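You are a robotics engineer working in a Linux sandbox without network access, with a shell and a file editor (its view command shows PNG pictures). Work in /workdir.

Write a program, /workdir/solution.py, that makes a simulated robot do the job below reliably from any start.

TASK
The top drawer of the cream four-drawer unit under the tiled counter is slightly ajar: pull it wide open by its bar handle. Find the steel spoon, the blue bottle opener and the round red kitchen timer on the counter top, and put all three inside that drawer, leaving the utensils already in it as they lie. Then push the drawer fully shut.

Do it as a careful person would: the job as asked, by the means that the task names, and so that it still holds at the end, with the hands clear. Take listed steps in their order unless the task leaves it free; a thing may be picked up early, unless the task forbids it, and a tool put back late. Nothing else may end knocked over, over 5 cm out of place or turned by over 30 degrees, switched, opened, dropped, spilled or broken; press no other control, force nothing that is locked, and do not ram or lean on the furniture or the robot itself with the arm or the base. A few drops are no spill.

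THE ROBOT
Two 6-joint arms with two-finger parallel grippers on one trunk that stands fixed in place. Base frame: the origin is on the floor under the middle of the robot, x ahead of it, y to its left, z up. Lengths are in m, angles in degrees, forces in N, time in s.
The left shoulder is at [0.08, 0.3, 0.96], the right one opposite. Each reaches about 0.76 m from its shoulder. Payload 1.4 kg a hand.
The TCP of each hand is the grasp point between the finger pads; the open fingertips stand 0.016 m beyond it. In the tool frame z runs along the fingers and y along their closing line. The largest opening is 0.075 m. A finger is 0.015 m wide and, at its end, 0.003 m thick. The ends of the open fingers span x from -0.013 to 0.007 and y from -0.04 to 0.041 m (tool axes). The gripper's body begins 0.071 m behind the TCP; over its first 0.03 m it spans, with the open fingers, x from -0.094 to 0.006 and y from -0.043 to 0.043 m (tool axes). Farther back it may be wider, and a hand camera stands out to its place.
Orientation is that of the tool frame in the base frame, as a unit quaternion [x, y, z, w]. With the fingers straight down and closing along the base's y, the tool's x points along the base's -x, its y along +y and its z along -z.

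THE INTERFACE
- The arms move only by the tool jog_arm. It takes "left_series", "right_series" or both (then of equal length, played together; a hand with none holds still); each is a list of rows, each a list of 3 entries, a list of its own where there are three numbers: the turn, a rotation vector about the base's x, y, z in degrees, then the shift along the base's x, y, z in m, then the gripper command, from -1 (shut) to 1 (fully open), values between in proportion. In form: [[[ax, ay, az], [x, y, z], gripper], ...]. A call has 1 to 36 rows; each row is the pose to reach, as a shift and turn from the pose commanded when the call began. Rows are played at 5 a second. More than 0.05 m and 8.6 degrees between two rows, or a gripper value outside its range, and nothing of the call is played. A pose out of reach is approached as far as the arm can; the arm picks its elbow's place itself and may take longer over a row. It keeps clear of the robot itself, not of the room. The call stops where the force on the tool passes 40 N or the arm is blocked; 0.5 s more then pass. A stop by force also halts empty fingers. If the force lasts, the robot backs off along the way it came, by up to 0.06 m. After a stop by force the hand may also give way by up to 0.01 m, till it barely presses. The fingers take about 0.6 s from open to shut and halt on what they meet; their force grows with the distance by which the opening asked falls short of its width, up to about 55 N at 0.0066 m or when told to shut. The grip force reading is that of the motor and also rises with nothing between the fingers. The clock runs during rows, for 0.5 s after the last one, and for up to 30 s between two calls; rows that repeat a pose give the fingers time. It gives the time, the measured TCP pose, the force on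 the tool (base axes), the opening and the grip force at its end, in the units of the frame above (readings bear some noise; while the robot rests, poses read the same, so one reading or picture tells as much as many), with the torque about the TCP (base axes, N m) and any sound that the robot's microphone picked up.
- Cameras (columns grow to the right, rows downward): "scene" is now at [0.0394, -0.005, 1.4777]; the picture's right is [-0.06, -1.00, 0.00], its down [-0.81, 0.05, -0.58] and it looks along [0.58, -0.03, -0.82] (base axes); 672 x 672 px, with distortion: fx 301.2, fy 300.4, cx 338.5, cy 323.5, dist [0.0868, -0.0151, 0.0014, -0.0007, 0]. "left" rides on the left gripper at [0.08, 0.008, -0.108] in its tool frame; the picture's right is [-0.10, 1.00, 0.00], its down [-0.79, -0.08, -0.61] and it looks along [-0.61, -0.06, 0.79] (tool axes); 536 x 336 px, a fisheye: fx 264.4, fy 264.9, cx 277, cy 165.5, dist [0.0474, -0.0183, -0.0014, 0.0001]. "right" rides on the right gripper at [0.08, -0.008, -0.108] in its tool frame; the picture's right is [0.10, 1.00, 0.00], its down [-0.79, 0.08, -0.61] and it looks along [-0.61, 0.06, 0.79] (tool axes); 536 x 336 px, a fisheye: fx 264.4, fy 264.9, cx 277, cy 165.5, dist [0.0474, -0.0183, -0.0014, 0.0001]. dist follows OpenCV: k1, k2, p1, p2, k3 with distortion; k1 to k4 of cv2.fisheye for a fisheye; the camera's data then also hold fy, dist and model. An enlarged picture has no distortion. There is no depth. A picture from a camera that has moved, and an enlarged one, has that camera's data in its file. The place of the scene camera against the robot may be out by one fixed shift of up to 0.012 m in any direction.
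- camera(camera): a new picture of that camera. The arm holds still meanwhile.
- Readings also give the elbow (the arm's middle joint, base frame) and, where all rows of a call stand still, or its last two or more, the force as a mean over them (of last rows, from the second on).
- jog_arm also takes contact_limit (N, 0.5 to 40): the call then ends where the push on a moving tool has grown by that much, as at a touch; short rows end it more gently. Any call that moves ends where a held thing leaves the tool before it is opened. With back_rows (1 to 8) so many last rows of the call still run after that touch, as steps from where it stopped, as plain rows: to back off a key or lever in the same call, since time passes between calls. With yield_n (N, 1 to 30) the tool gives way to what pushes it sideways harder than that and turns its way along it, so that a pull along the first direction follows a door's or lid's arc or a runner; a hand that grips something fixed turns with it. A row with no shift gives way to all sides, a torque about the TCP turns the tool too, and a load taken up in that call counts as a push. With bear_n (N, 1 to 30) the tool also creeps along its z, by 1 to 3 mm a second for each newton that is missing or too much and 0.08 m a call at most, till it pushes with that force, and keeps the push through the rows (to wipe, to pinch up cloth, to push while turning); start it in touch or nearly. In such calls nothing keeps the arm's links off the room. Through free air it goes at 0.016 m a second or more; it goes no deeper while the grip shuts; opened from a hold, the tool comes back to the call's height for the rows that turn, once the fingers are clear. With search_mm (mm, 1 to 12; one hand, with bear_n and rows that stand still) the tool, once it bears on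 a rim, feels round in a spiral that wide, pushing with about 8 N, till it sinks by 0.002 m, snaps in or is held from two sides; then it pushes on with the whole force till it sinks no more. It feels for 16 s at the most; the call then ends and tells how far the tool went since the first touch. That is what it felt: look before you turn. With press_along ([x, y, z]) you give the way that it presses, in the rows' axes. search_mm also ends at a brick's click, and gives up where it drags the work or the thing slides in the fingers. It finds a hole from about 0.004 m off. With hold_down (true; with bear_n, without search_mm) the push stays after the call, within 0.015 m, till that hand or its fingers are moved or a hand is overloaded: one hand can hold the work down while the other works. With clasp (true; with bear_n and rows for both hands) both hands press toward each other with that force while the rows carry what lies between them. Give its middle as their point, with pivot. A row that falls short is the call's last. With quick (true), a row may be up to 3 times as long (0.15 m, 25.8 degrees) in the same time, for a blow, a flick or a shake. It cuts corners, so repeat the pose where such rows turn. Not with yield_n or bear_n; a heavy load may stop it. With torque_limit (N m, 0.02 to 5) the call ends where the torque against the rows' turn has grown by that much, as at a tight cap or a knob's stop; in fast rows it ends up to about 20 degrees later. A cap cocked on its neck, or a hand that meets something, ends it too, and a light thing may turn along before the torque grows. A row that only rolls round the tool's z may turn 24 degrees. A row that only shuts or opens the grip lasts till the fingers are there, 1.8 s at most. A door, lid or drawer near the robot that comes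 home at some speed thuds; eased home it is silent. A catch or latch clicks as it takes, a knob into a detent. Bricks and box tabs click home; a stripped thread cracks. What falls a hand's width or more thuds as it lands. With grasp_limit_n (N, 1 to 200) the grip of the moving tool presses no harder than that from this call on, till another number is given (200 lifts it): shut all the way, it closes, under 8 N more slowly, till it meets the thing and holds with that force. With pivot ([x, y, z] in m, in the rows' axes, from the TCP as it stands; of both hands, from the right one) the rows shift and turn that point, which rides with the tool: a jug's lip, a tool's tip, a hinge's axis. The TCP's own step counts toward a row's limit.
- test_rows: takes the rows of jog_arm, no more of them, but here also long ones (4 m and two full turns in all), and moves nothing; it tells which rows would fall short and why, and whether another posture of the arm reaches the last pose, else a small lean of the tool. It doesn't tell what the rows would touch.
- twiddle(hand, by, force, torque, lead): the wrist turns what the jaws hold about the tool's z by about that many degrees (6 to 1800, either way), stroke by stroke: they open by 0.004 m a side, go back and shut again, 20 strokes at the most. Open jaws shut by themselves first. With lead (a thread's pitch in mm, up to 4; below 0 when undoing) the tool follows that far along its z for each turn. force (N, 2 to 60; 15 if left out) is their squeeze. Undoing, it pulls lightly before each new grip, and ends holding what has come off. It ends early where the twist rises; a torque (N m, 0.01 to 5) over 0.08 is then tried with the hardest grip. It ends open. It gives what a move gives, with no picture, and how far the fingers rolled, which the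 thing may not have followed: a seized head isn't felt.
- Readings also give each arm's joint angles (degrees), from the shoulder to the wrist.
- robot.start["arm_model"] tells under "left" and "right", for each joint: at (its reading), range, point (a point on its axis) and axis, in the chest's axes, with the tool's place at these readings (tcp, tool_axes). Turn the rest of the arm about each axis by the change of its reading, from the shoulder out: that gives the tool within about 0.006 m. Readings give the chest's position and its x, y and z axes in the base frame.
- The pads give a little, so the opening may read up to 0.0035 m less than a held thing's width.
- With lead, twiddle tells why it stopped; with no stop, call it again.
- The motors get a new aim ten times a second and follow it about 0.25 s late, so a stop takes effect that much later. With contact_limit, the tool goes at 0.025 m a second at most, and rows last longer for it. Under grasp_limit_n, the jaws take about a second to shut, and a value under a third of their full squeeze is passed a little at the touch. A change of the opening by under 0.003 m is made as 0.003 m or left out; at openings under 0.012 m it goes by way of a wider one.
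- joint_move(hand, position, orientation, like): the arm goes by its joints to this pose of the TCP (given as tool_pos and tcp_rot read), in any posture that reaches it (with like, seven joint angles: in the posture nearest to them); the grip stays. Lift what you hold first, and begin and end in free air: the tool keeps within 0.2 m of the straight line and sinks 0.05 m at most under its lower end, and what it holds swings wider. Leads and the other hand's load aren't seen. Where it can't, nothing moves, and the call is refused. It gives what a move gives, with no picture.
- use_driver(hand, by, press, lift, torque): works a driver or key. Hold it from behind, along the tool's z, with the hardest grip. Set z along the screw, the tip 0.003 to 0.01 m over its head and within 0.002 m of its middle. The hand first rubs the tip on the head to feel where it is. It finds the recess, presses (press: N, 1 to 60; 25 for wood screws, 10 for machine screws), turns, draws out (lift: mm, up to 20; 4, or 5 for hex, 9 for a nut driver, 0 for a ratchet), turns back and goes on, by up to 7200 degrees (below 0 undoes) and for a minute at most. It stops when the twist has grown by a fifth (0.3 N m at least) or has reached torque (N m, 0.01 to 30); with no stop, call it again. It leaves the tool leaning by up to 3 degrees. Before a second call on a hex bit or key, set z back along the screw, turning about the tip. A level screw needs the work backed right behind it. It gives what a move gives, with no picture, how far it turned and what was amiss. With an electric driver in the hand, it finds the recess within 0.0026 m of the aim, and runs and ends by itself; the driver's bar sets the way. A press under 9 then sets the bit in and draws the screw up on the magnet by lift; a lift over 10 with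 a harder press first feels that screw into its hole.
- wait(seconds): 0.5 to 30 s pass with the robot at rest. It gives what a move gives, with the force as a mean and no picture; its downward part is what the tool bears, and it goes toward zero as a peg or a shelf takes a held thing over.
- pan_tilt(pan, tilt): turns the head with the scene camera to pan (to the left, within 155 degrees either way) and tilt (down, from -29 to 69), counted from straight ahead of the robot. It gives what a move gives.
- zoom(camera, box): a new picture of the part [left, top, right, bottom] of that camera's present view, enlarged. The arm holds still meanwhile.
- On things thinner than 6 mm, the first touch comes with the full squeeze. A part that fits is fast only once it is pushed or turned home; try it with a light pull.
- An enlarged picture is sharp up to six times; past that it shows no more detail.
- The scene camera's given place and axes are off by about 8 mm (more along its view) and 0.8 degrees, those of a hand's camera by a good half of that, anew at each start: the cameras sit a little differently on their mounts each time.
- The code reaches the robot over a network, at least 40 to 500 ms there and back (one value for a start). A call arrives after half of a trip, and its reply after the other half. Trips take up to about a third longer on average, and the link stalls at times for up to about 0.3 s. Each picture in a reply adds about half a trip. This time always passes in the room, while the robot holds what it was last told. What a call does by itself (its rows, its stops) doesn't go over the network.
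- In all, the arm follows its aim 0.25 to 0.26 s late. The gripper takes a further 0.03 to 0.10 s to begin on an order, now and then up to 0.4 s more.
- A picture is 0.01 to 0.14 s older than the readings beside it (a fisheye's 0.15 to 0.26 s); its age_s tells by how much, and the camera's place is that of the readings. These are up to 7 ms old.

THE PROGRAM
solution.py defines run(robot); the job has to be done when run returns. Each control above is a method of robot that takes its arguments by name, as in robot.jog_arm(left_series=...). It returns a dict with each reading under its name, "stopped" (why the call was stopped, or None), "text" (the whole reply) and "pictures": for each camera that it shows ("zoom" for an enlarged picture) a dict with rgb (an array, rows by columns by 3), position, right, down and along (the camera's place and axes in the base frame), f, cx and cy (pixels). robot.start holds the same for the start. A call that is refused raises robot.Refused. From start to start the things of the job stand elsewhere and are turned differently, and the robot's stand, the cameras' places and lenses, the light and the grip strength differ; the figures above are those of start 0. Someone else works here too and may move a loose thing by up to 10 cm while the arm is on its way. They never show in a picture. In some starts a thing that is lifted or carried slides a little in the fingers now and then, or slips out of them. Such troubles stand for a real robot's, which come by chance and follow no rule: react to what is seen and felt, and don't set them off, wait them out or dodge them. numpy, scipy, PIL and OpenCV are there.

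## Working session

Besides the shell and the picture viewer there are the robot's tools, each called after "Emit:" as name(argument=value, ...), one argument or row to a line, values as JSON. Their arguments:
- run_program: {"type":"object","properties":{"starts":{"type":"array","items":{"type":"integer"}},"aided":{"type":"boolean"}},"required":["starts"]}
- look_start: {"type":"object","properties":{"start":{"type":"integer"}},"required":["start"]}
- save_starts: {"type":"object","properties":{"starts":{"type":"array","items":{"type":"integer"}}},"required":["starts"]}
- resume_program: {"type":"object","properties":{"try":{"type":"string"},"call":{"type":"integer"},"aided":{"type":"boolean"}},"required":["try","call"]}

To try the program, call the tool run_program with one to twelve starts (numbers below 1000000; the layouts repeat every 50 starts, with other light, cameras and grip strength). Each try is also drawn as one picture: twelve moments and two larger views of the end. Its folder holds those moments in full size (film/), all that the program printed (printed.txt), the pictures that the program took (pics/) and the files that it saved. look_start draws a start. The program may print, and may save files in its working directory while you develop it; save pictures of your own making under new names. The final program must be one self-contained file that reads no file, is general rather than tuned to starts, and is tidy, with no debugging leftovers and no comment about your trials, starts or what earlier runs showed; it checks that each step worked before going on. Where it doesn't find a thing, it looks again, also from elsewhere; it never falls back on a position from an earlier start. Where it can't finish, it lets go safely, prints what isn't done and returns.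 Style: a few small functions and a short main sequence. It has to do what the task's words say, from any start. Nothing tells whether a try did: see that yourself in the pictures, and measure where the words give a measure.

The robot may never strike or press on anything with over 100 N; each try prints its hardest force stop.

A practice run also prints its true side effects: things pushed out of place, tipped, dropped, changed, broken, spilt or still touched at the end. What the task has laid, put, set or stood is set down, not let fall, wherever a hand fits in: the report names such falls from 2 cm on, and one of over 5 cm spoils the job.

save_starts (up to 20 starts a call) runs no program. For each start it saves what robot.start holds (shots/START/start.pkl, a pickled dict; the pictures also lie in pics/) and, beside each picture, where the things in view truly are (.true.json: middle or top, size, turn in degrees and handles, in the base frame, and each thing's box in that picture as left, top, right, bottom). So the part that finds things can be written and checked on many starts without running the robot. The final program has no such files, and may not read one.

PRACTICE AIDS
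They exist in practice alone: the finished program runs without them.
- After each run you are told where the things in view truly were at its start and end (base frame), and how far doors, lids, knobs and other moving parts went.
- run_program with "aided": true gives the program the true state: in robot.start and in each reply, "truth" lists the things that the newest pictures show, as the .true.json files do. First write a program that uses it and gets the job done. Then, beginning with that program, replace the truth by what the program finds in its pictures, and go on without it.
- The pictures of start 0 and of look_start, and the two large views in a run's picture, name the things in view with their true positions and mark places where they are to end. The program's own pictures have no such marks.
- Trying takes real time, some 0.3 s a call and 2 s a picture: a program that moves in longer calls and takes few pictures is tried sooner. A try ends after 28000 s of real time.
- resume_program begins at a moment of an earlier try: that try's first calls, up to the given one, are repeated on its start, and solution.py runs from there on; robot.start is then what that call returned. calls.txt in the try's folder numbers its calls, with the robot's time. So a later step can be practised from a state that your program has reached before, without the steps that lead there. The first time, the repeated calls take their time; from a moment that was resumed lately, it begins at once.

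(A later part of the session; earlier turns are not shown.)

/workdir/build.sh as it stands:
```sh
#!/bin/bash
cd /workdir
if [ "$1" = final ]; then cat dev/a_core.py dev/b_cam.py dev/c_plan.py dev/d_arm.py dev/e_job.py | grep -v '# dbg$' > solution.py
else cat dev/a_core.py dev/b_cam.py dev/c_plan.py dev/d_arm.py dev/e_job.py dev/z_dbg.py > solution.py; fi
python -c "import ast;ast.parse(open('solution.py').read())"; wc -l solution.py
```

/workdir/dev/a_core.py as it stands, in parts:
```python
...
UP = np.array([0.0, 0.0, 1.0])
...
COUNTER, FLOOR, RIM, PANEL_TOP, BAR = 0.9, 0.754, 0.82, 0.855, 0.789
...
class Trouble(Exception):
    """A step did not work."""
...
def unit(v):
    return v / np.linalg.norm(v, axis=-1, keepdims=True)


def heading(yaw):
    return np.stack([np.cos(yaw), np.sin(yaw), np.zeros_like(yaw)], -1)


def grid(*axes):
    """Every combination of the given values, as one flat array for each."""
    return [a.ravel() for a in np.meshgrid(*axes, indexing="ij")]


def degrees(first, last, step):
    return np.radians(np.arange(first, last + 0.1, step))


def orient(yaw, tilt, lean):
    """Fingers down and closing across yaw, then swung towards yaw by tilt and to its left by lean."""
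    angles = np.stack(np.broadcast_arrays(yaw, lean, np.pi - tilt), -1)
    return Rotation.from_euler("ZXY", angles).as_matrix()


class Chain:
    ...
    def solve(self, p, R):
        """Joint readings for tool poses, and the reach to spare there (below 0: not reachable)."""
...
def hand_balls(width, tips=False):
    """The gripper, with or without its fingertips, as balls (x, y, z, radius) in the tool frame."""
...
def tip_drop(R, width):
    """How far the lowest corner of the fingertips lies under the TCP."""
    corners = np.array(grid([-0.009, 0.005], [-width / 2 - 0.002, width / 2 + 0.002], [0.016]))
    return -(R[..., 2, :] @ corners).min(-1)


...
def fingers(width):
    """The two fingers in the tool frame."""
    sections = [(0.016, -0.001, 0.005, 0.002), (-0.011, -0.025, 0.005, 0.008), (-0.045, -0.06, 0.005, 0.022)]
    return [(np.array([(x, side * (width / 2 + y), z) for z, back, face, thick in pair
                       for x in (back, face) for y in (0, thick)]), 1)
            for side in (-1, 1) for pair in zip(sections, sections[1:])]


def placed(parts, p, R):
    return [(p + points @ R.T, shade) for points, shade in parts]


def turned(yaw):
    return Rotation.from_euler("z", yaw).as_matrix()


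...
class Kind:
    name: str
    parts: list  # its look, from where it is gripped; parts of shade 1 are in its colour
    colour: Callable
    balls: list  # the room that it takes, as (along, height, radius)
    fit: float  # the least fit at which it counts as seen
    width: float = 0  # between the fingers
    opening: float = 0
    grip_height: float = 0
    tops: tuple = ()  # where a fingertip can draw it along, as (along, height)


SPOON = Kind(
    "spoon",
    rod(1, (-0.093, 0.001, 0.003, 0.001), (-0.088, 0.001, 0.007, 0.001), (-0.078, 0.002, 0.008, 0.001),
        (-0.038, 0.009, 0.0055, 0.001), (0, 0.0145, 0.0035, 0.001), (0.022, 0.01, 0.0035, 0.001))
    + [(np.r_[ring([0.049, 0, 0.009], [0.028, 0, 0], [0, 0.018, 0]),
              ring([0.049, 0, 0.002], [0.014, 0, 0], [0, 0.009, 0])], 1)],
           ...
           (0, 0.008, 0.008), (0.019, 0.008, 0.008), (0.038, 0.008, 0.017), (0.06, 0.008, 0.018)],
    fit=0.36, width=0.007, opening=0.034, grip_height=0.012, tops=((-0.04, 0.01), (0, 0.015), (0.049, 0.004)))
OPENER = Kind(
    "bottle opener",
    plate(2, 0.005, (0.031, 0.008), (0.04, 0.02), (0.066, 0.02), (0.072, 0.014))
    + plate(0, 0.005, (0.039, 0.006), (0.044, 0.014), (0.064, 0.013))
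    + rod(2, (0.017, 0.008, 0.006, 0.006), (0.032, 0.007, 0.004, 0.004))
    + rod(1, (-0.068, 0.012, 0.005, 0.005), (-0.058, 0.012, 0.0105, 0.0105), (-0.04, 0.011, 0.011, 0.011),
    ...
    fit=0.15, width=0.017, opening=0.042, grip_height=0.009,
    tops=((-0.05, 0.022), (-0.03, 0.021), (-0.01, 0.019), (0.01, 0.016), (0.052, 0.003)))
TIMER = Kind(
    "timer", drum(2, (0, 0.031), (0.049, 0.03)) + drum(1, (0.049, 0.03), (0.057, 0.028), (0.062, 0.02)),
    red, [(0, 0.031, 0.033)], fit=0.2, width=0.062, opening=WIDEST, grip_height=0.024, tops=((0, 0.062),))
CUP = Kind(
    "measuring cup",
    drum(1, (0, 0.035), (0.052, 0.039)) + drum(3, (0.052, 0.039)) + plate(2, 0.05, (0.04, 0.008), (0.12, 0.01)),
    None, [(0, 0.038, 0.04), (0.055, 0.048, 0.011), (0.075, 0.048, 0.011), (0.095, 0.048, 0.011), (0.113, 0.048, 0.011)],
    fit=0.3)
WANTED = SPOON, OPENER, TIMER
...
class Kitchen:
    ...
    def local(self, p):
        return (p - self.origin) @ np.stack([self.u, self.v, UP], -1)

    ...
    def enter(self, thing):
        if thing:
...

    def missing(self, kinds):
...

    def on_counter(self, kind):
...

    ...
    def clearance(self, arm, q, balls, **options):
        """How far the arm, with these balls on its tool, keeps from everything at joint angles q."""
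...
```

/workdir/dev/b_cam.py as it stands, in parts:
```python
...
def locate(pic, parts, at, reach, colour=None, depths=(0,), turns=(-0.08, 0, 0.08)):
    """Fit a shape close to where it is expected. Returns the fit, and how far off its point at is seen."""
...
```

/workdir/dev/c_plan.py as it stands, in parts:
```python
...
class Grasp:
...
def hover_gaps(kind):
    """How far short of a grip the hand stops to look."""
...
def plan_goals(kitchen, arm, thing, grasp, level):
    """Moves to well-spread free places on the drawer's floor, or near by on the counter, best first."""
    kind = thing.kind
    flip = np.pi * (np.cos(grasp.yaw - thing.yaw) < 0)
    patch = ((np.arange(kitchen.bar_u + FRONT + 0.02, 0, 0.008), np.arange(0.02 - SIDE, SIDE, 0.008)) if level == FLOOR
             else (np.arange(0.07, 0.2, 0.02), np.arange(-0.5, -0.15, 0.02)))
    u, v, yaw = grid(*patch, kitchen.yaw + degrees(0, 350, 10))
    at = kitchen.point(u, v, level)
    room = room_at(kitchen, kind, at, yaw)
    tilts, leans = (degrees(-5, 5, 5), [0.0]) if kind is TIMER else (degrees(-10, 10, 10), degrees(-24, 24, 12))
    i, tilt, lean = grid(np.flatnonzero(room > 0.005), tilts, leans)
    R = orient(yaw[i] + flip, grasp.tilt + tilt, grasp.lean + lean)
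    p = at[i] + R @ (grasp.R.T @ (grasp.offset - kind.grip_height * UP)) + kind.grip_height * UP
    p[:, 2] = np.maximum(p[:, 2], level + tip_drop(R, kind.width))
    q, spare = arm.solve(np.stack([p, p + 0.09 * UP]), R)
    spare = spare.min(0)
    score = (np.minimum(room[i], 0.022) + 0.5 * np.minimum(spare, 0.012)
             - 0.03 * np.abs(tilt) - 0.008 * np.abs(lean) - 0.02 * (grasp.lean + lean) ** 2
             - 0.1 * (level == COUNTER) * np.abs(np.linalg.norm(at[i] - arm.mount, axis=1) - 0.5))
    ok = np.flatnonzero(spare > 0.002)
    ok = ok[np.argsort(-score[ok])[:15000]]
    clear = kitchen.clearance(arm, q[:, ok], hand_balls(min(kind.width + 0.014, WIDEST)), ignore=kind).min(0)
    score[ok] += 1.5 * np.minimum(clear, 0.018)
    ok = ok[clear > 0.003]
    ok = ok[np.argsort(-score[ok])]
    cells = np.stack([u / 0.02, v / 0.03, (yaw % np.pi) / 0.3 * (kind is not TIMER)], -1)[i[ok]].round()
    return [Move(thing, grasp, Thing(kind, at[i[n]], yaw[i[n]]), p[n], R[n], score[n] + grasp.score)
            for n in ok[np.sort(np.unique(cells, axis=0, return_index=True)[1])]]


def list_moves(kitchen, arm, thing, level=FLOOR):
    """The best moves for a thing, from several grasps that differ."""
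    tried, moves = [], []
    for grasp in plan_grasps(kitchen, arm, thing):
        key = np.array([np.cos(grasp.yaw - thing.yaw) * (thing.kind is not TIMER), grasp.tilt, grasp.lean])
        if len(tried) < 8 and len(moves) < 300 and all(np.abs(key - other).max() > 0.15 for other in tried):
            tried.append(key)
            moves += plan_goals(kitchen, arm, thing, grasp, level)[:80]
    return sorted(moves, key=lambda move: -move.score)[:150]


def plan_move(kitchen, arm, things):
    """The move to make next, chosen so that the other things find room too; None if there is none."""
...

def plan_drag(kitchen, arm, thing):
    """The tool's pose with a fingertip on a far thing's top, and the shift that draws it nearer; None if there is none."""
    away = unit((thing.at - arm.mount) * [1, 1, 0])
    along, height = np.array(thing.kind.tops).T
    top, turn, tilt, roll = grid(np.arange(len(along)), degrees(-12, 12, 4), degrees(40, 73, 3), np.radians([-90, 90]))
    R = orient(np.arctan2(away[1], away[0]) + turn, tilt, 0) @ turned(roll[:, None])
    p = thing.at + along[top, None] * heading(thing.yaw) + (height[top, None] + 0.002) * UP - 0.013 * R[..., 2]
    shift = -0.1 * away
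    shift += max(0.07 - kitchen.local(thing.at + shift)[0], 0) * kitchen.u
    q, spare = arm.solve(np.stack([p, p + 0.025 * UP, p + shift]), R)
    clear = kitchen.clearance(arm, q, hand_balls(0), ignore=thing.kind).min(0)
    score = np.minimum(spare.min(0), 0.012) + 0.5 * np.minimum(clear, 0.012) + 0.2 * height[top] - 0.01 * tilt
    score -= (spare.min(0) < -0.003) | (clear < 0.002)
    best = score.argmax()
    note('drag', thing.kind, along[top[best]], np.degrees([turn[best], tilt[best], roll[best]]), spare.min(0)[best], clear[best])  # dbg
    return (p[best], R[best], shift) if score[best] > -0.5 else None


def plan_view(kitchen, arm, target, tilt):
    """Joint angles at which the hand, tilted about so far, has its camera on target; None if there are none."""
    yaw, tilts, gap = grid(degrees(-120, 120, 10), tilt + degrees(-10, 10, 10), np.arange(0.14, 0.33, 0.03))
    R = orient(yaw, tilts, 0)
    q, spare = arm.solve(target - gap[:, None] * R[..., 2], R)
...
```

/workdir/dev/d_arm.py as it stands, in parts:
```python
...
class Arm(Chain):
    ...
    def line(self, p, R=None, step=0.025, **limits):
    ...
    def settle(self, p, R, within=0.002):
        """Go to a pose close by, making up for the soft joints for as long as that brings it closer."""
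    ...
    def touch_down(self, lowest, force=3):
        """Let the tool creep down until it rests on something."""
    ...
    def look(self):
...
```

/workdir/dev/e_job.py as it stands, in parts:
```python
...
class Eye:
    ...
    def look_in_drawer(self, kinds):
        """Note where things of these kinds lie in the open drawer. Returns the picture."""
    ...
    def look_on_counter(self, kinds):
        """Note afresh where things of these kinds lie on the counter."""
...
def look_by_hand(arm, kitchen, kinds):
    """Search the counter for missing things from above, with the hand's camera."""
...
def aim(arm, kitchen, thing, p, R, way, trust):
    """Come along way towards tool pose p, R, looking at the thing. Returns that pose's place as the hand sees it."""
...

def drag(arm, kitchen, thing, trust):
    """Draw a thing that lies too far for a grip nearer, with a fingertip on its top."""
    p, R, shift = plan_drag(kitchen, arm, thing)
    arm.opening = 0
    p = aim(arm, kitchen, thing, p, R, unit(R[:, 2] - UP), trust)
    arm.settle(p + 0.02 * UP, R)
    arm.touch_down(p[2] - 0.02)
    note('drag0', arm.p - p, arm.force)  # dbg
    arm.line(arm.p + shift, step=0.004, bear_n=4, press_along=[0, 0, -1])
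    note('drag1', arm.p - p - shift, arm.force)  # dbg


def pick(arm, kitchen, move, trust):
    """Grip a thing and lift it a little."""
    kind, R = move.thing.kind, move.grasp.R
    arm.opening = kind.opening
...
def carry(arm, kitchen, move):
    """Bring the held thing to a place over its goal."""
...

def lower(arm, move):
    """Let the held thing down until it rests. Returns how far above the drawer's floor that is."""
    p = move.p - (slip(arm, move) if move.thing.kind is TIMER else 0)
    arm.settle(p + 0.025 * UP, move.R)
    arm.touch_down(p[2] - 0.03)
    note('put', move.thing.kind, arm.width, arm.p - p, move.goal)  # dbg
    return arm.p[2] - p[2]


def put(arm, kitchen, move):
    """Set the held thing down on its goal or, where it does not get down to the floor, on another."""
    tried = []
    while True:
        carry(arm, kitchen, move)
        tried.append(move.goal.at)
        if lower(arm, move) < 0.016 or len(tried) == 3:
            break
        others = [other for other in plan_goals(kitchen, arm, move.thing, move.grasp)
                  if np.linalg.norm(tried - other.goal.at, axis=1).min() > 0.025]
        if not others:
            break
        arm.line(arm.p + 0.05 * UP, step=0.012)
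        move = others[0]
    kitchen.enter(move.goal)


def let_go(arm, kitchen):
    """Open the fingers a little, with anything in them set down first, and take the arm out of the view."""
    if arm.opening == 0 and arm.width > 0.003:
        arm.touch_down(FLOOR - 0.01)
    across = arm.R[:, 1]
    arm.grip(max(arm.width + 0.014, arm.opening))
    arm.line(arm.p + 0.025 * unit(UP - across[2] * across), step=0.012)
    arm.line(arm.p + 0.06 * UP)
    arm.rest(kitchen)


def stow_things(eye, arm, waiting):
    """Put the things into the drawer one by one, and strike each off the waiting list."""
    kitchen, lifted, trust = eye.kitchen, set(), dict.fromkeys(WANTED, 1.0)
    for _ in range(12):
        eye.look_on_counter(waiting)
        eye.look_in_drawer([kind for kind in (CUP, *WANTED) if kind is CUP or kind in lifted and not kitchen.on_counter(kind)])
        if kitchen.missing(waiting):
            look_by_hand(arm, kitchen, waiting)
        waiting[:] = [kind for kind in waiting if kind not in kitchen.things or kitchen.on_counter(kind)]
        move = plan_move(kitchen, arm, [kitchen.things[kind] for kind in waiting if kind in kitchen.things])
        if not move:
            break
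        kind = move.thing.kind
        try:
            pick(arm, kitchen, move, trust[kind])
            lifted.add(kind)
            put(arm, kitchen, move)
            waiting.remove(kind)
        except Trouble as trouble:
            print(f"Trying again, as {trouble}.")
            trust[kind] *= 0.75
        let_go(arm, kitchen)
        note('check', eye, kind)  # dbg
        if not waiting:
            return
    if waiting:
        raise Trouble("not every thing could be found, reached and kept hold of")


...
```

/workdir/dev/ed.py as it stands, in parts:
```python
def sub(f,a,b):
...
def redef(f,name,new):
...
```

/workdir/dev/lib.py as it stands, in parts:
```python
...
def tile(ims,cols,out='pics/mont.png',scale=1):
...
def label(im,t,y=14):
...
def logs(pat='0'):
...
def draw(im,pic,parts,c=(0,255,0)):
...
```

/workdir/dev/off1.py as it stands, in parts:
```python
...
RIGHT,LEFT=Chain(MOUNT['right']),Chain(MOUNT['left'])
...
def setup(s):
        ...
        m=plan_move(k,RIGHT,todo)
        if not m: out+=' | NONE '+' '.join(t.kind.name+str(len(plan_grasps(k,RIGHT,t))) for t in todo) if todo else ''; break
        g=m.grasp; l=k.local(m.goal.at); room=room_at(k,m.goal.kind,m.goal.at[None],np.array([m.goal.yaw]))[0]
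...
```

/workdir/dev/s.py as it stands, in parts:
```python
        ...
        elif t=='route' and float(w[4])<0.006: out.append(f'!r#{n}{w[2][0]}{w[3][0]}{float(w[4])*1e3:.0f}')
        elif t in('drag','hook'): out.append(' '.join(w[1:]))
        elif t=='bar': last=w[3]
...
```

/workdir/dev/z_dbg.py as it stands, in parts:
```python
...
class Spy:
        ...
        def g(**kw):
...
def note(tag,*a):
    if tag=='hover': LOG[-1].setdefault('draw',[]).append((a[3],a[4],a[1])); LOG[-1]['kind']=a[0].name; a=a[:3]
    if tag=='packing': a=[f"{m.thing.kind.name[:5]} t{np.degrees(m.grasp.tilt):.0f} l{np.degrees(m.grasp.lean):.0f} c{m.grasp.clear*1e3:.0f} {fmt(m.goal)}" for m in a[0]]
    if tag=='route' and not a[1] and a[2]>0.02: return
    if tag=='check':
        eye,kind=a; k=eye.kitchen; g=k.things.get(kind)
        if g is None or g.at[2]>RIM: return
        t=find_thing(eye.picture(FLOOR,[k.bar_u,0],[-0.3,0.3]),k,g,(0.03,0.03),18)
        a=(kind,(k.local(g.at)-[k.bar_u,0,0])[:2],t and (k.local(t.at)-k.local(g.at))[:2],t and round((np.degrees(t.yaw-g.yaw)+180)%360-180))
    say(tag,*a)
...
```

View /workdir/pics/mont.png

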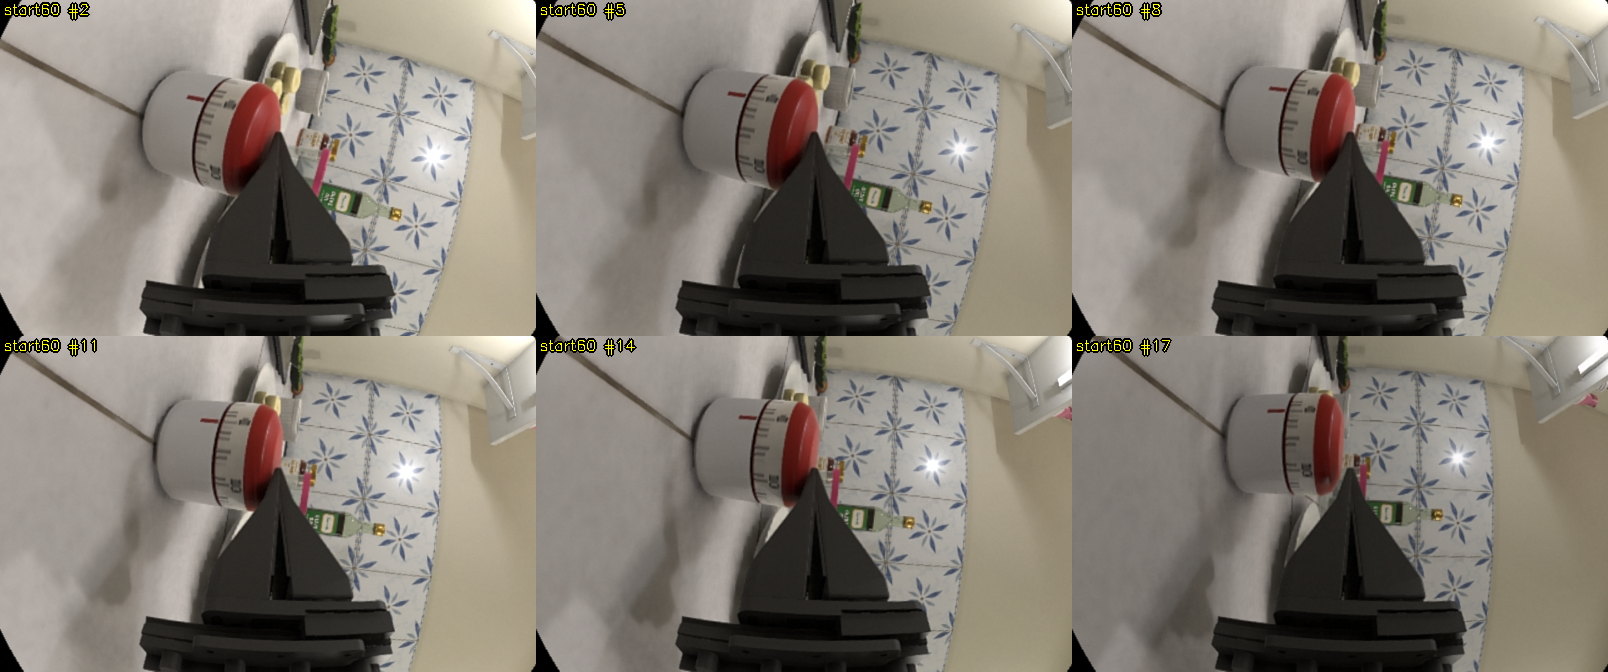

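```bash
cd /workdir; python - <<'X'
exec(open('dev/ed.py').read())
sub(A,', tops=((0, 0.062),))',')')
sub(A,'tops=((-0.04, 0.01), (0, 0.015), (0.049, 0.004)))','\n    crests=((-0.06, 0.006), (-0.04, 0.01), (-0.02, 0.013), (0, 0.015), (0.02, 0.011), (0.065, 0.009)))'.replace('\n',''.join(['\n'])))
sub(A,'grip_height=0.012, \n','grip_height=0.012,\n')
sub(A,'tops=((-0.05, 0.022), (-0.03, 0.021), (-0.01, 0.019), (0.01, 0.016), (0.052, 0.003)))','crests=((-0.052, 0.022), (-0.04, 0.022), (-0.02, 0.02), (0, 0.017), (0.04, 0.007), (0.066, 0.007)))')
sub(A,'tops: tuple = ()  # where a fingertip can draw it along, as (along, height)','crests: tuple = ()  # what a fingertip can hook over, as (along, height)')
redef(C,'plan_grasps','''
def plan_grasps(kitchen, arm, thing, far=False):
    """The ways to grip a thing where it lies, best first; if far, also by its near end and at the arm's full length."""
    kind = thing.kind
    if kind is TIMER:
        yaw, tilt, lean, height, short = grid(
            degrees(-180, 175, 5), degrees(40, 72, 2) if far else degrees(0, 44, 4), degrees(-6, 6, 6),
            np.arange(kind.grip_height, 0.061 if far else 0.043, 0.006), [0, 0.008, 0.016, 0.024, 0.032] if far else [0])
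        R = orient(yaw, tilt, lean)
        offset = height[:, None] * UP - short[:, None] * heading(yaw)
        cost = 0.4 * (height - kind.grip_height) + 0.03 * np.abs(lean) + 0.7 * short
    else:
        yaw, tilt, lean, slide = grid(thing.yaw + np.r_[degrees(-12, 12, 6), degrees(168, 192, 6)], degrees(-25, 55, 5),
                                      degrees(-35, 35, 5), [-0.018, -0.008, 0.004] + far * [-0.035, -0.052, 0.014])
        R = orient(yaw, tilt, lean)
        sink = (kind.grip_height - tip_drop(R, kind.opening)) / R[:, 2, 2]
        offset = (slide[:, None] * heading(thing.yaw) + kind.grip_height * UP
                  - (sink[:, None] * R[..., 2]) + 0.003 * R[..., 0])
        cost = 0.04 * lean ** 2 + 0.04 * np.abs(np.sin(yaw - thing.yaw)) + 0.3 * np.abs(slide + 0.008)
    q, spare = arm.solve(thing.at + offset - np.reshape([0, *hover_gaps(kind)], (-1, 1, 1)) * R[..., 2], R)
    spare = spare.min(0)
    ok = np.flatnonzero(spare > (-0.003 if far else 0.002))
    clear = kitchen.clearance(arm, q[:, ok], hand_balls(kind.opening), ignore=kind).min(0)
    score = np.minimum(clear, 0.015) + np.minimum(spare[ok], 0.015) - cost[ok] - 0.012 * (tilt[ok] - 0.15) ** 2
    return [Grasp(yaw[i], tilt[i], lean[i], offset[i], c, s)
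            for s, c, i in sorted(zip(score, clear, ok), reverse=True) if c > (-0.002 if far else 0.003)]
''')
sub(C,'for grasp in plan_grasps(kitchen, arm, thing):','for grasp in plan_grasps(kitchen, arm, thing, far=level == COUNTER):')
sub(C,'ok = ok[clear > 0.003]','ok = ok[clear > min(grasp.clear, 0.004) - 0.001]')
redef(C,'plan_drag','''
def plan_drag(kitchen, arm, thing):
    """The tool's pose with a fingertip hooked over a far thing, and the shift that draws it nearer; or None."""
    away = unit((thing.at - arm.mount) * [1, 1, 0])
    along, height = np.reshape(thing.kind.crests, (-1, 2)).T
    crest, beyond, turn, tilt, roll = grid(np.arange(len(along)), np.arange(0, 0.025, 0.004), degrees(-12, 12, 4),
                                           degrees(40, 72, 2), np.radians([-90, 90]))
    R = orient(np.arctan2(away[1], away[0]) + turn, tilt, 0) @ turned(roll[:, None])
    p = (thing.at + along[crest, None] * heading(thing.yaw) + beyond[:, None] * away + height[crest, None] * UP
         - 0.016 * R[..., 2])
    shift = -0.08 * away
    shift += max(0.07 - kitchen.local(thing.at + shift)[0], 0) * kitchen.u
    q, spare = arm.solve(np.stack([p, p + 0.02 * UP, p + shift]), R)
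    spare, clear = spare.min(0), kitchen.clearance(arm, q, hand_balls(0), ignore=thing.kind).min(0)
    ok = np.flatnonzero((spare > -0.003) & (clear > 0.002))
    if not len(ok):
        return None
    score = np.minimum(spare, 0.006) + 0.5 * np.minimum(clear, 0.008) + 0.5 * (beyond + height[crest]) - 0.04 * tilt
    best = ok[score[ok].argmax()]
    note('drag', thing.kind, along[crest[best]], beyond[best], np.degrees([turn[best], tilt[best], roll[best]]), spare[best], clear[best])  # dbg
    return p[best], R[best], shift
''')
redef(E,'drag','''
def drag(arm, kitchen, thing, trust):
    """Hook a fingertip over a thing that lies too far for any grip, and draw it nearer."""
    plan = plan_drag(kitchen, arm, thing)
    if not plan:
        raise Trouble(f"the {thing.kind.name} is out of reach")
    p, R, shift = plan
    arm.opening = 0
    p = aim(arm, kitchen, thing, p, R, unit(R[:, 2] - UP), trust)
    arm.settle(p + 0.015 * UP, R)
    arm.touch_down(p[2] - 0.02)
    note('drag0', arm.p - p, arm.force)  # dbg
    arm.line(arm.p + shift, step=0.004, bear_n=4, press_along=[0, 0, -1])
    note('drag1', arm.p - p - shift, arm.force)  # dbg
''')
redef(E,'slip','''
def true_grasp(arm, move):
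    """The grasp as the hand's camera shows it: the timer may have slid in the fingers."""
    thing, grasp = move.thing, move.grasp
    pic, turn = arm.look(), arm.R @ grasp.R.T
    origin = arm.p - turn @ (thing.at + grasp.offset)
    parts = placed(thing.parts(), origin, turn)
    fit, shift = locate(pic, parts, origin + turn @ thing.middle, 0.025, red, np.arange(-0.015, 0.036, 0.005))
    note('hover', thing.kind, fit, shift @ arm.R, pic, placed(parts, shift, np.eye(3)))  # dbg
    return replace(grasp, offset=grasp.offset - (fit > 0.1) * shift @ turn)
''')
redef(E,'lower','''
def lower(arm, move):
    """Let the held thing down until it rests. Returns whether it has got down to its goal."""
    arm.settle(move.p + 0.025 * UP, move.R)
    arm.touch_down(move.p[2] - 0.03)
    note('put', move.thing.kind, arm.width, arm.p - move.p, move.goal)  # dbg
    return arm.p[2] - move.p[2] < 0.016
''')
redef(E,'put','''
def put(arm, kitchen, move):
    """Set the held thing down on its goal or, where it does not get down there, on another."""
    blocked = []

    def choose(grasp):
        """The best goal for this grasp near the present one, off the blocked ones; failing that, on the counter."""
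        for level in (move.goal.at[2], COUNTER):
            moves = [other for other in plan_goals(kitchen, arm, move.thing, grasp, level)
                     if all(np.linalg.norm(other.goal.at - at) > 0.025 for at in blocked)]
            if moves:
                return max(moves, key=lambda other: other.score - 0.1 * np.linalg.norm(other.p - move.p))
        return move

    for attempts_left in (2, 1, 0):
        carry(arm, kitchen, move)
        if move.thing.kind is TIMER:
            move = choose(true_grasp(arm, move))
            carry(arm, kitchen, move)
        if lower(arm, move) or not attempts_left:
            break
        blocked.append(move.goal.at)
        arm.line(arm.p + 0.05 * UP, step=0.012)
        move = choose(move.grasp)
    kitchen.enter(move.goal)
''')
redef(E,'stow_things','''
def stow_next(arm, kitchen, things, trust):
    """Put one of these things into the drawer or, where none can be as it lies, bring one nearer."""
    move = plan_move(kitchen, arm, things)
    thing = move.thing if move else min(things, key=lambda thing: np.linalg.norm(thing.at - arm.mount))
    move = move or next(iter(list_moves(kitchen, arm, thing, COUNTER)), None)
    note('state', arm, kitchen, move)  # dbg
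    try:
        if move:
            pick(arm, kitchen, move, trust[thing.kind])
            put(arm, kitchen, move)
        else:
            drag(arm, kitchen, thing, trust[thing.kind])
    except Trouble as trouble:
        print(f"Trying again, as {trouble}.")
        trust[thing.kind] *= 0.75
    let_go(arm, kitchen)
    return thing.kind


def stow_things(eye, arm, waiting):
    """Put the things into the drawer one by one, and strike each off the waiting list."""
    kitchen, handled, trust = eye.kitchen, set(), dict.fromkeys(WANTED, 1.0)
    for _ in range(14):
        eye.look_on_counter(waiting)
        eye.look_in_drawer([CUP] + [kind for kind in handled if not kitchen.on_counter(kind)])
        if kitchen.missing(waiting):
            look_by_hand(arm, kitchen, waiting)
        things = [kitchen.things[kind] for kind in waiting if kitchen.on_counter(kind)]
        if things:
            handled.add(stow_next(arm, kitchen, things, trust))
            note('check', eye, handled)  # dbg
        waiting[:] = [kind for kind in waiting if kind not in kitchen.things or kitchen.on_counter(kind)]
        if not waiting or not things:
            break
    if waiting:
        raise Trouble("not every thing could be found, reached and kept hold of")
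''')
sub('dev/z_dbg.py','''        eye,kind=a; k=eye.kitchen; g=k.things.get(kind)
''','''        eye,kind=a[0],CUR['kind']; k=eye.kitchen; g=k.things.get(kind)
''')
sub('dev/z_dbg.py','''    if tag=='route' and''','''    if tag=='state':
        arm,k,m=a; CUR['kind']=m and m.thing.kind
        pickle.dump(dict(mount=arm.mount,offsets=arm.offsets,lens=(arm.lens_fit,arm.lens_error),k=(k.origin,k.yaw,k.out,k.free),things=[(t.kind.name,t.at,t.yaw) for t in k.things.values()]),open(f"state{CUR['n']}.pkl",'wb'))
        if not m or m.goal.at[2]<RIM: return
        tag,a='fetch',(m.thing.kind,np.degrees([m.grasp.tilt,m.grasp.lean]),m.grasp.offset,m.grasp.clear,m.goal)
    if tag=='route' and''')
X
sed -i "s/t in('drag','hook')/t in('drag','drag0','drag1','fetch')/" dev/s.py
cat > dev/t22.py <<'E'
import sys; sys.argv=sys.argv[:1]; __name__='x'
exec(open('dev/off1.py').read())
def note(*a):
    if a[0]=='drag': print(a[1].name,*a[2:])
for s,kind in ((10,TIMER),(37,OPENER),(15,TIMER),(2,TIMER),(3,TIMER),(2,OPENER),(32,SPOON)):
    k=setup(s); th=k.things[kind]; k.things={kind:th,CUP:k.things[CUP]}
    t0=time.time(); g=plan_grasps(k,RIGHT,th,True)
    print(s,len(g),[ (round(np.degrees(x.tilt)),round(x.clear*1e3),round(x.offset[2]*1e3),round(np.hypot(*x.offset[:2])*1e3)) for x in g[:4]],len(list_moves(k,RIGHT,th)),len(list_moves(k,RIGHT,th,COUNTER)),time.time()-t0)
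    if kind is not TIMER: plan_drag(k,RIGHT,th)
E
python dev/t22.py; ./build.sh
```

```text
10 8 [(70, 2, 60, 32), (70, 2, 60, 32), (70, 2, 60, 32), (70, 2, 60, 32)] 0 58 1.0773003101348877
37 0 [] 0 0 0.16425776481628418
bottle opener -0.052 0.012 [ 12.  70. -90.] 0.005485936417632179 0.0067801718711853025
15 5810 [(64, 16, 60, 0), (64, 16, 60, 0), (64, 16, 60, 0), (62, 15, 54, 0)] 0 117 2.8813538551330566
2 11834 [(62, 24, 24, 0), (62, 24, 24, 0), (64, 24, 24, 0), (64, 24, 24, 0)] 0 57 2.0501232147216797
3 18617 [(48, 19, 24, 0), (48, 19, 24, 0), (48, 19, 24, 0), (48, 19, 24, 0)] 36 150 3.8611440658569336
2 412 [(55, 10, 18, 37), (50, 11, 20, 38), (55, 10, 20, 30), (55, 10, 18, 27)] 150 150 3.5465919971466064
bottle opener -0.052 0.024 [-12.  46.  90.] 0.008758340829235104 0.03157308626174927
32 449 [(55, 12, 11, 8), (55, 12, 12, 10), (55, 12, 12, 10), (55, 12, 14, 12)] 150 150 5.0964272022247314
spoon 0.065 0.024 [-12.  40. -90.] 0.012935755236684447 0.020878105640411378
1315 solution.py
```

```bash
cd /workdir; python - <<'X'
exec(open('dev/ed.py').read())
sub(C,'''        cost = 0.4 * (height - kind.grip_height) + 0.03 * np.abs(lean) + 0.7 * short
''','''        cost = (0.4 * (height - kind.grip_height + short) + np.maximum(height - 0.042, 0) + np.maximum(short - 0.008, 0)
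                + 0.03 * np.abs(lean))
''')
X
python dev/t22.py | head -5; ./build.sh
```

```text
10 8 [(70, 2, 60, 32), (70, 2, 60, 32), (70, 2, 60, 32), (70, 2, 60, 32)] 0 58 1.3516387939453125
37 0 [] 0 0 0.15459561347961426
bottle opener -0.052 0.012 [ 12.  70. -90.] 0.005485936417632179 0.0067801718711853025
15 5810 [(60, 8, 42, 8), (60, 8, 42, 8), (60, 8, 42, 8), (58, 13, 42, 8)] 0 150 2.3270034790039062
2 11834 [(62, 24, 24, 0), (62, 24, 24, 0), (64, 24, 24, 0), (64, 24, 24, 0)] 0 54 2.0308806896209717
1316 solution.py
```

Emit:
run_program(
  starts=[60,65,87],
)

```text
start 60: the program ran to its end; ended at 301 s after 192 calls; force stops 0; side effects: none; picture: runs/025_start60/film.png
truly, at the start (base frame, m): top drawer middle [0.931, -0.026, 0.772], slid to 0.05 (shut 0.0, open 0.475); bottle opener middle [0.602, -0.139, 0.912], turned -112.0 degrees; steel spoon middle [0.513, -0.359, 0.908], turned -133.0 degrees; kitchen timer middle [0.808, -0.159, 0.917], turned -150.0 degrees; left cupboard door middle [0.451, -0.297, 0.506], turned to 0.0 degrees (shut 0.0, open 108.0); blender lid middle [0.569, -0.569, 0.922], turned -135.0 degrees
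truly, at the end (base frame, m): top drawer middle [0.647, 0.258, 0.772], slid to 0.4524 (shut 0.0, open 0.475); bottle opener middle [0.468, 0.212, 0.765], turned -124.0 degrees; top drawer inside top [0.693, 0.212, 0.754], turned -135.0 degrees; steel spoon middle [0.429, 0.252, 0.762], turned -144.0 degrees; kitchen timer middle [0.85, -0.119, 0.917], turned -153.0 degrees; measuring cup middle [0.559, 0.12, 0.78], turned -45.0 degrees
truly, parts that move: top drawer slides from 0 (shut) to 475 (open) mm: 50 at the start, 50 to 452.4 on the way, 452.4 at the end; left cupboard door turns from 0 (shut) to 108 (open) degrees: 0 at the start, 0 to 0 on the way, 0 at the end; dial turns from 0 (shut) to 355 (open) degrees: 0 at the start, 0 to 0 on the way, 0 at the end; second drawer slides from 0 (shut) to 475 (open) mm: 0 at the start, 0 to 0 on the way, 0 at the end; kitchen scale tare button slides from 0 (shut) to 2 (open) mm: -0 at the start, -0 to -0 on the way, -0 at the end; third drawer slides from 0 (shut) to 475 (open) mm: 0 at the start, 0 to 0 on the way, 0 at the end
Trying again, as the bottle opener is no longer where it was seen.
Trying again, as the timer is no longer where it was seen.
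Trying again, as the timer is out of reach.
Trying again, as the timer is out of reach.
Trying again, as the timer is out of reach.
Trying again, as the timer is out of reach.
Trying again, as the timer is out of reach.
Trying again, as the timer is out of reach.
Trying again, as the timer is out of reach.
Trying again, as the timer is out of reach.
Trying again, as the timer is out of reach.
Trying again, as the timer is out of reach.
Not done: not every thing could be found, reached and kept hold of.

start 65: the program ran to its end; ended at 317 s after 191 calls; force stops 0; side effects: none; picture: runs/025_start65/film.png
truly, at the start (base frame, m): top drawer middle [0.896, -0.061, 0.772], slid to 0.05 (shut 0.0, open 0.475); bottle opener middle [0.584, -0.168, 0.912], turned -69.0 degrees; steel spoon middle [0.634, -0.375, 0.908], turned -132.0 degrees; kitchen timer middle [0.739, -0.166, 0.917], turned 68.0 degrees; left cupboard door middle [0.416, -0.332, 0.506], turned to 0.0 degrees (shut 0.0, open 108.0); hand towel middle [0.556, 0.624, 1.116], its own corners [[0.441, 0.713, 0.989], [0.645, 0.517, 0.992], [0.662, 0.539, 0.995], [0.465, 0.731, 0.999]], 7% lying open; blender lid middle [0.534, -0.605, 0.922], turned -135.0 degrees
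truly, at the end (base frame, m): top drawer middle [0.931, -0.097, 0.772], slid to 0.0 (shut 0.0, open 0.475); blender lid middle [0.534, -0.605, 0.922], turned -135.0 degrees
truly, parts that move: top drawer slides from 0 (shut) to 475 (open) mm: 50 at the start, 0 to 452.5 on the way, 0 at the end; left cupboard door turns from 0 (shut) to 108 (open) degrees: 0 at the start, 0 to 0 on the way, 0 at the end; dial turns from 0 (shut) to 355 (open) degrees: 0 at the start, 0 to 0 on the way, 0 at the end; second drawer slides from 0 (shut) to 475 (open) mm: 0 at the start, 0 to 0 on the way, 0 at the end; kitchen scale tare button slides from 0 (shut) to 2 (open) mm: -0 at the start, -0 to -0 on the way, -0 at the end; third drawer slides from 0 (shut) to 475 (open) mm: 0 at the start, 0 to 0 on the way, 0 at the end

start 87: the program ran to its end; ended at 563 s after 342 calls; force stops 1, the hardest at 40 N; side effects: none; picture: runs/025_start87/film.png
truly, at the start (base frame, m): top drawer middle [0.827, 0.19, 0.772], slid to 0.05 (shut 0.0, open 0.475); bottle opener middle [0.797, -0.03, 0.912], turned 76.0 degrees; top drawer inside top [0.893, 0.19, 0.754], turned -90.0 degrees; steel spoon middle [0.737, -0.331, 0.908], turned -173.0 degrees; kitchen timer middle [0.675, -0.109, 0.917], turned -132.0 degrees; dial middle [0.675, -0.109, 0.948], turned to 0.0 degrees (shut 0.0, open 355.0); dish cloth middle [0.765, 0.306, 0.906], its own corners [[0.646, 0.343, 0.903], [0.648, 0.339, 0.91], [0.865, 0.371, 0.909], [0.864, 0.376, 0.903]], 53% lying open; hand towel middle [0.102, 0.434, 1.116], its own corners [[-0.042, 0.416, 0.989], [0.241, 0.421, 0.992], [0.237, 0.449, 0.995], [-0.038, 0.446, 0.999]], 7% lying open
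truly, at the end (base frame, m): top drawer middle [0.496, 0.19, 0.772], slid to 0.3804 (shut 0.0, open 0.475); bottle opener middle [0.797, -0.03, 0.912], turned 76.0 degrees; top drawer inside top [0.563, 0.19, 0.754], turned -90.0 degrees; steel spoon middle [0.352, 0.149, 0.762], turned -73.0 degrees; kitchen timer middle [0.39, 0.017, 0.771], turned -67.0 degrees; hand towel middle [0.102, 0.434, 1.116], its own corners [[-0.042, 0.416, 0.989], [0.241, 0.421, 0.992], [0.237, 0.449, 0.995], [-0.038, 0.446, 0.999]], 7% lying open; whisk middle [0.533, 0.36, 0.78], turned 0.0 degrees; dial middle [0.39, 0.017, 0.802], turned to 0.0 degrees (shut 0.0, open 355.0); silicone spatula middle [0.533, 0.27, 0.76], turned 0.0 degrees; wooden spoon middle [0.533, 0.19, 0.762], turned 0.0 degrees
truly, parts that move: top drawer slides from 0 (shut) to 475 (open) mm: 50 at the start, 50 to 380.4 on the way, 380.4 at the end; dial turns from 0 (shut) to 355 (open) degrees: 0 at the start, 0 to 0 on the way, 0 at the end; second drawer slides from 0 (shut) to 475 (open) mm: 0 at the start, 0 to 0 on the way, 0 at the end; kitchen scale tare button slides from 0 (shut) to 2 (open) mm: -0 at the start, -0 to -0 on the way, -0 at the end; third drawer slides from 0 (shut) to 475 (open) mm: 0 at the start, 0 to 0 on the way, 0 at the end
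Trying again, as the grip missed the bottle opener.
Trying again, as the grip missed the bottle opener.
Trying again, as the grip missed the bottle opener.
Trying again, as the grip missed the bottle opener.
Trying again, as the grip missed the bottle opener.
Trying again, as the grip missed the bottle opener.
Trying again, as the grip missed the bottle opener.
Trying again, as the grip missed the bottle opener.
Trying again, as the grip missed the bottle opener.
Trying again, as the grip missed the bottle opener.
Trying again, as the grip missed the bottle opener.
Trying again, as the grip missed the bottle opener.
Not done: not every thing could be found, reached and kept hold of.
```

```bash
cd /workdir; python dev/s.py 025 | cut -c1-700; grep -n "seen" runs/025_start60/notes.txt | sed -n 1,30p; grep -E "fetch|seen bottl" runs/025_start87/notes.txt | head -8; ls runs/025_start87
```

```text
025_start60 B0.18 w11 L3 d4=0.4,[1,0,1] sp.48[-1,-7,1] sp.53[0,1,0] G w07 z0 P[1,4,3] C[100,-171] [1,8] 2
     bo.16[7,-5,-3] bo.06[-7,1,4] bo.15[7,-5,-4] bo.08[-3,0,2] G w16 z-0 !r#106rb-8 P[1,5,2] C[156,-171] [1,20] 0
     fetch timer [66,0] [-32,-6,48] -0.001 ([551,-284,900] y326) ti.37[1,-2,10] ti.03[-1,15,-3] [-444,2,789]
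025_start65 B0.18 w12 L4 d4=0.3,[2,2,3,1] sp.52[-5,4,1] sp.49[1,-1,0] G w07 z-1 !r#56rs3 P[0,1,7] C[172,-155] [-7,6] -4
     bo.45[4,-5,-3] bo.28[-2,0,1] G w19 z-1 !r#85rb3 P[4,6,6] C[108,-155] [0,20] 0
     fetch timer [62,0] [-8,-2,42] 0.003 ([550,-220,900] y316) ti.38[4,-2,-9] ti.31[-2,0,2] G w61 z-2 !r#114rt4 ti.21[-6,1,2] P[-1,-1,2] ti.58[5,-2,-3] ti.56[-1,1,1] G w61 z-1 ti.44[-5,0,3] P[2,0,15] C[348,-211] [1,4] -46
     B0.20 w12 Ul-11 Ul-13 [19,2,789]
025_start87 B0.14 w11 L5 d4=3.0,[2,3,3,4,5] sp.51[2,-4,0] sp.48[0,-4,1] G w08 z1 !r#56rs2 P[1,-1,12] C[132,-59] [-5,14] -3
     ti.54[-1,-4,4] ti.54[-1,-1,2] G w61 z-1 !r#81rt2 ti.33[-10,0,4] P[5,7,2] C[156,-171] [7,2] -90
     fetch bottl [50,-35] [-32,-69,23] 0.009 ([702,-282,900] y40) bo.22[14,-11,1] bo.24[-4,1,2] G w00 z1 fetch bottl [50,-35] [-32,-69,23] 0.009 ([702,-282,900] y40) bo.22[12,-9,1] bo.22[-2,-2,3] G w00 z2 fetch bottl [50,-35] [-32,-69,23] 0.009 ([702,-282,900] y40) bo.20[6,-8,2] bo.22[3,-1,1] G w00 z-7 fetch bottl [50,-35] [-32,-69,23] 0.009 ([702,-282,900] y40) bo.22[11,-8,1] bo.23[-1,-2,3] G w00 z-7 fetch bottl [50,-35] [-32,-69,23] 0.009 ([702,-282,900] y40) bo.21[12,-8,0] bo.24[-2,-2,3] G w00 z-2 fetch bottl [50,-35] [-32,-69,23] 0.009 ([702,-282,900] y40) bo.21[12,-9,1] bo.24[-2,-1,3] **#218 the force on the tool passed i** G w11 z-3 fetch bottl [50,-35] [-32,-69,23] 0.009 ([702,-282,90
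2:8 seen spoon 0.691 ([497,-358,900] y230)
3:8 seen bottl 0.458 ([587,-134,900] y248)
4:8 seen timer 0.528 ([788,-152,900] y0)
9:27 seen measu 0.612 ([513,150,754] y315)
17:38 seen spoon 0.677 ([497,-358,900] y230)
18:38 seen bottl 0.472 ([587,-134,900] y248)
19:38 seen timer 0.523 ([788,-152,900] y0)
20:39 seen measu 0.611 ([513,150,754] y315)
33:69 seen spoon 0.472 ([407,245,754] y217)
35:70 seen bottl 0.479 ([587,-134,900] y248)
36:70 seen timer 0.530 ([788,-152,900] y0)
37:71 seen measu 0.614 ([513,150,754] y315)
38:71 seen spoon 0.476 ([407,245,754] y217)
42:86 seen bottl 0.473 ([587,-134,900] y248)
43:86 seen timer 0.524 ([788,-152,900] y0)
44:87 seen measu 0.615 ([513,150,754] y315)
45:87 seen spoon 0.470 ([407,245,754] y217)
58:117 seen bottl 0.386 ([455,215,754] y236)
60:118 seen timer 0.527 ([788,-152,900] y0)
61:119 seen measu 0.611 ([513,150,754] y315)
62:119 seen spoon 0.469 ([407,245,754] y217)
63:119 seen bottl 0.384 ([455,215,754] y236)
69:133 seen timer 0.582 ([827,-112,900] y0)
70:134 seen measu 0.617 ([513,150,754] y315)
71:134 seen spoon 0.466 ([407,245,754] y217)
72:134 seen bottl 0.378 ([455,215,754] y236)
73:139 seen timer 0.574 ([827,-112,900] y0)
74:140 seen measu 0.613 ([513,150,754] y315)
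75:140 seen spoon 0.459 ([407,245,754] y217)
76:140 seen bottl 0.381 ([455,215,754] y236)
8 seen bottl 0.376 ([780,-16,900] y76)
40 seen bottl 0.353 ([780,-16,900] y76)
68 seen bottl 0.350 ([780,-16,900] y76)
102 seen bottl 0.355 ([780,-16,900] y76)
103 fetch bottl [50,-35] [-32,-69,23] 0.009 ([702,-282,900] y40)
123 seen bottl 0.355 ([780,-16,900] y76)
124 fetch bottl [50,-35] [-32,-69,23] 0.009 ([702,-282,900] y40)
143 seen bottl 0.355 ([780,-16,900] y76)
calls.txt
film
film.png
log.pkl
notes.txt
pics
printed.txt
solution.py
state103.pkl
state124.pkl
state144.pkl
state163.pkl
state182.pkl
state203.pkl
state225.pkl
state244.pkl
state263.pkl
state285.pkl
state305.pkl
state325.pkl
state41.pkl
state69.pkl
```

```bash
cd /workdir; grep hover runs/025_start60/notes.txt | tail -6;  grep -E "hover|touch|grip" runs/025_start87/notes.txt | sed -n 14,22p; cat > dev/v2.py <<'E'
exec(open('dev/lib.py').read())
ims=[]
for arg in sys.argv[1:]:
    run,ns=arg.split(':')
    for n,L in logs(run):
        for e in L:
            if str(e['n']) in ns.split(','):
                im=e['pic']['rgb'].copy(); t=f"{n[4:]} #{e['n']}"
                for pic,parts,fit in e.get('draw',[]): draw(im,pic,parts); t+=f' {fit:.2f}'
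                ims.append(label(im,t))
tile(ims,3,scale=0.8 if ims[0].shape[0]>400 else 1)
E
python dev/v2.py 025_start60:$(grep hover runs/025_start60/notes.txt | tail -6 | cut -d' ' -f1 | paste -sd,) 025_start87:$(grep "hover bo" runs/025_start87/notes.txt | head -3 | cut -d' ' -f1 | paste -sd,)
```

```text
75 hover bottl 0.162 [7,-5,-3]
81 hover bottl 0.069 [-7,1,4]
93 hover bottl 0.159 [7,-5,-4]
99 hover bottl 0.088 [-3,0,2]
123 hover timer 0.375 [1,-2,10]
128 hover timer 0.033 [-1,15,-3]
93 touch -0.013 [-2,-1,1]
94 touch -0.009 [0,-1,4]
95 touch -0.000 [-2,-2,4]
96 touch -0.000 [-2,-3,6]
109 hover bottl 0.224 [14,-11,1]
113 hover bottl 0.241 [-4,1,2]
115 touch -0.006 [8,2,4]
117 touch -0.000 [-3,-2,2]
118 grip bottl 0.000 [2,6,-10] 0.001
```

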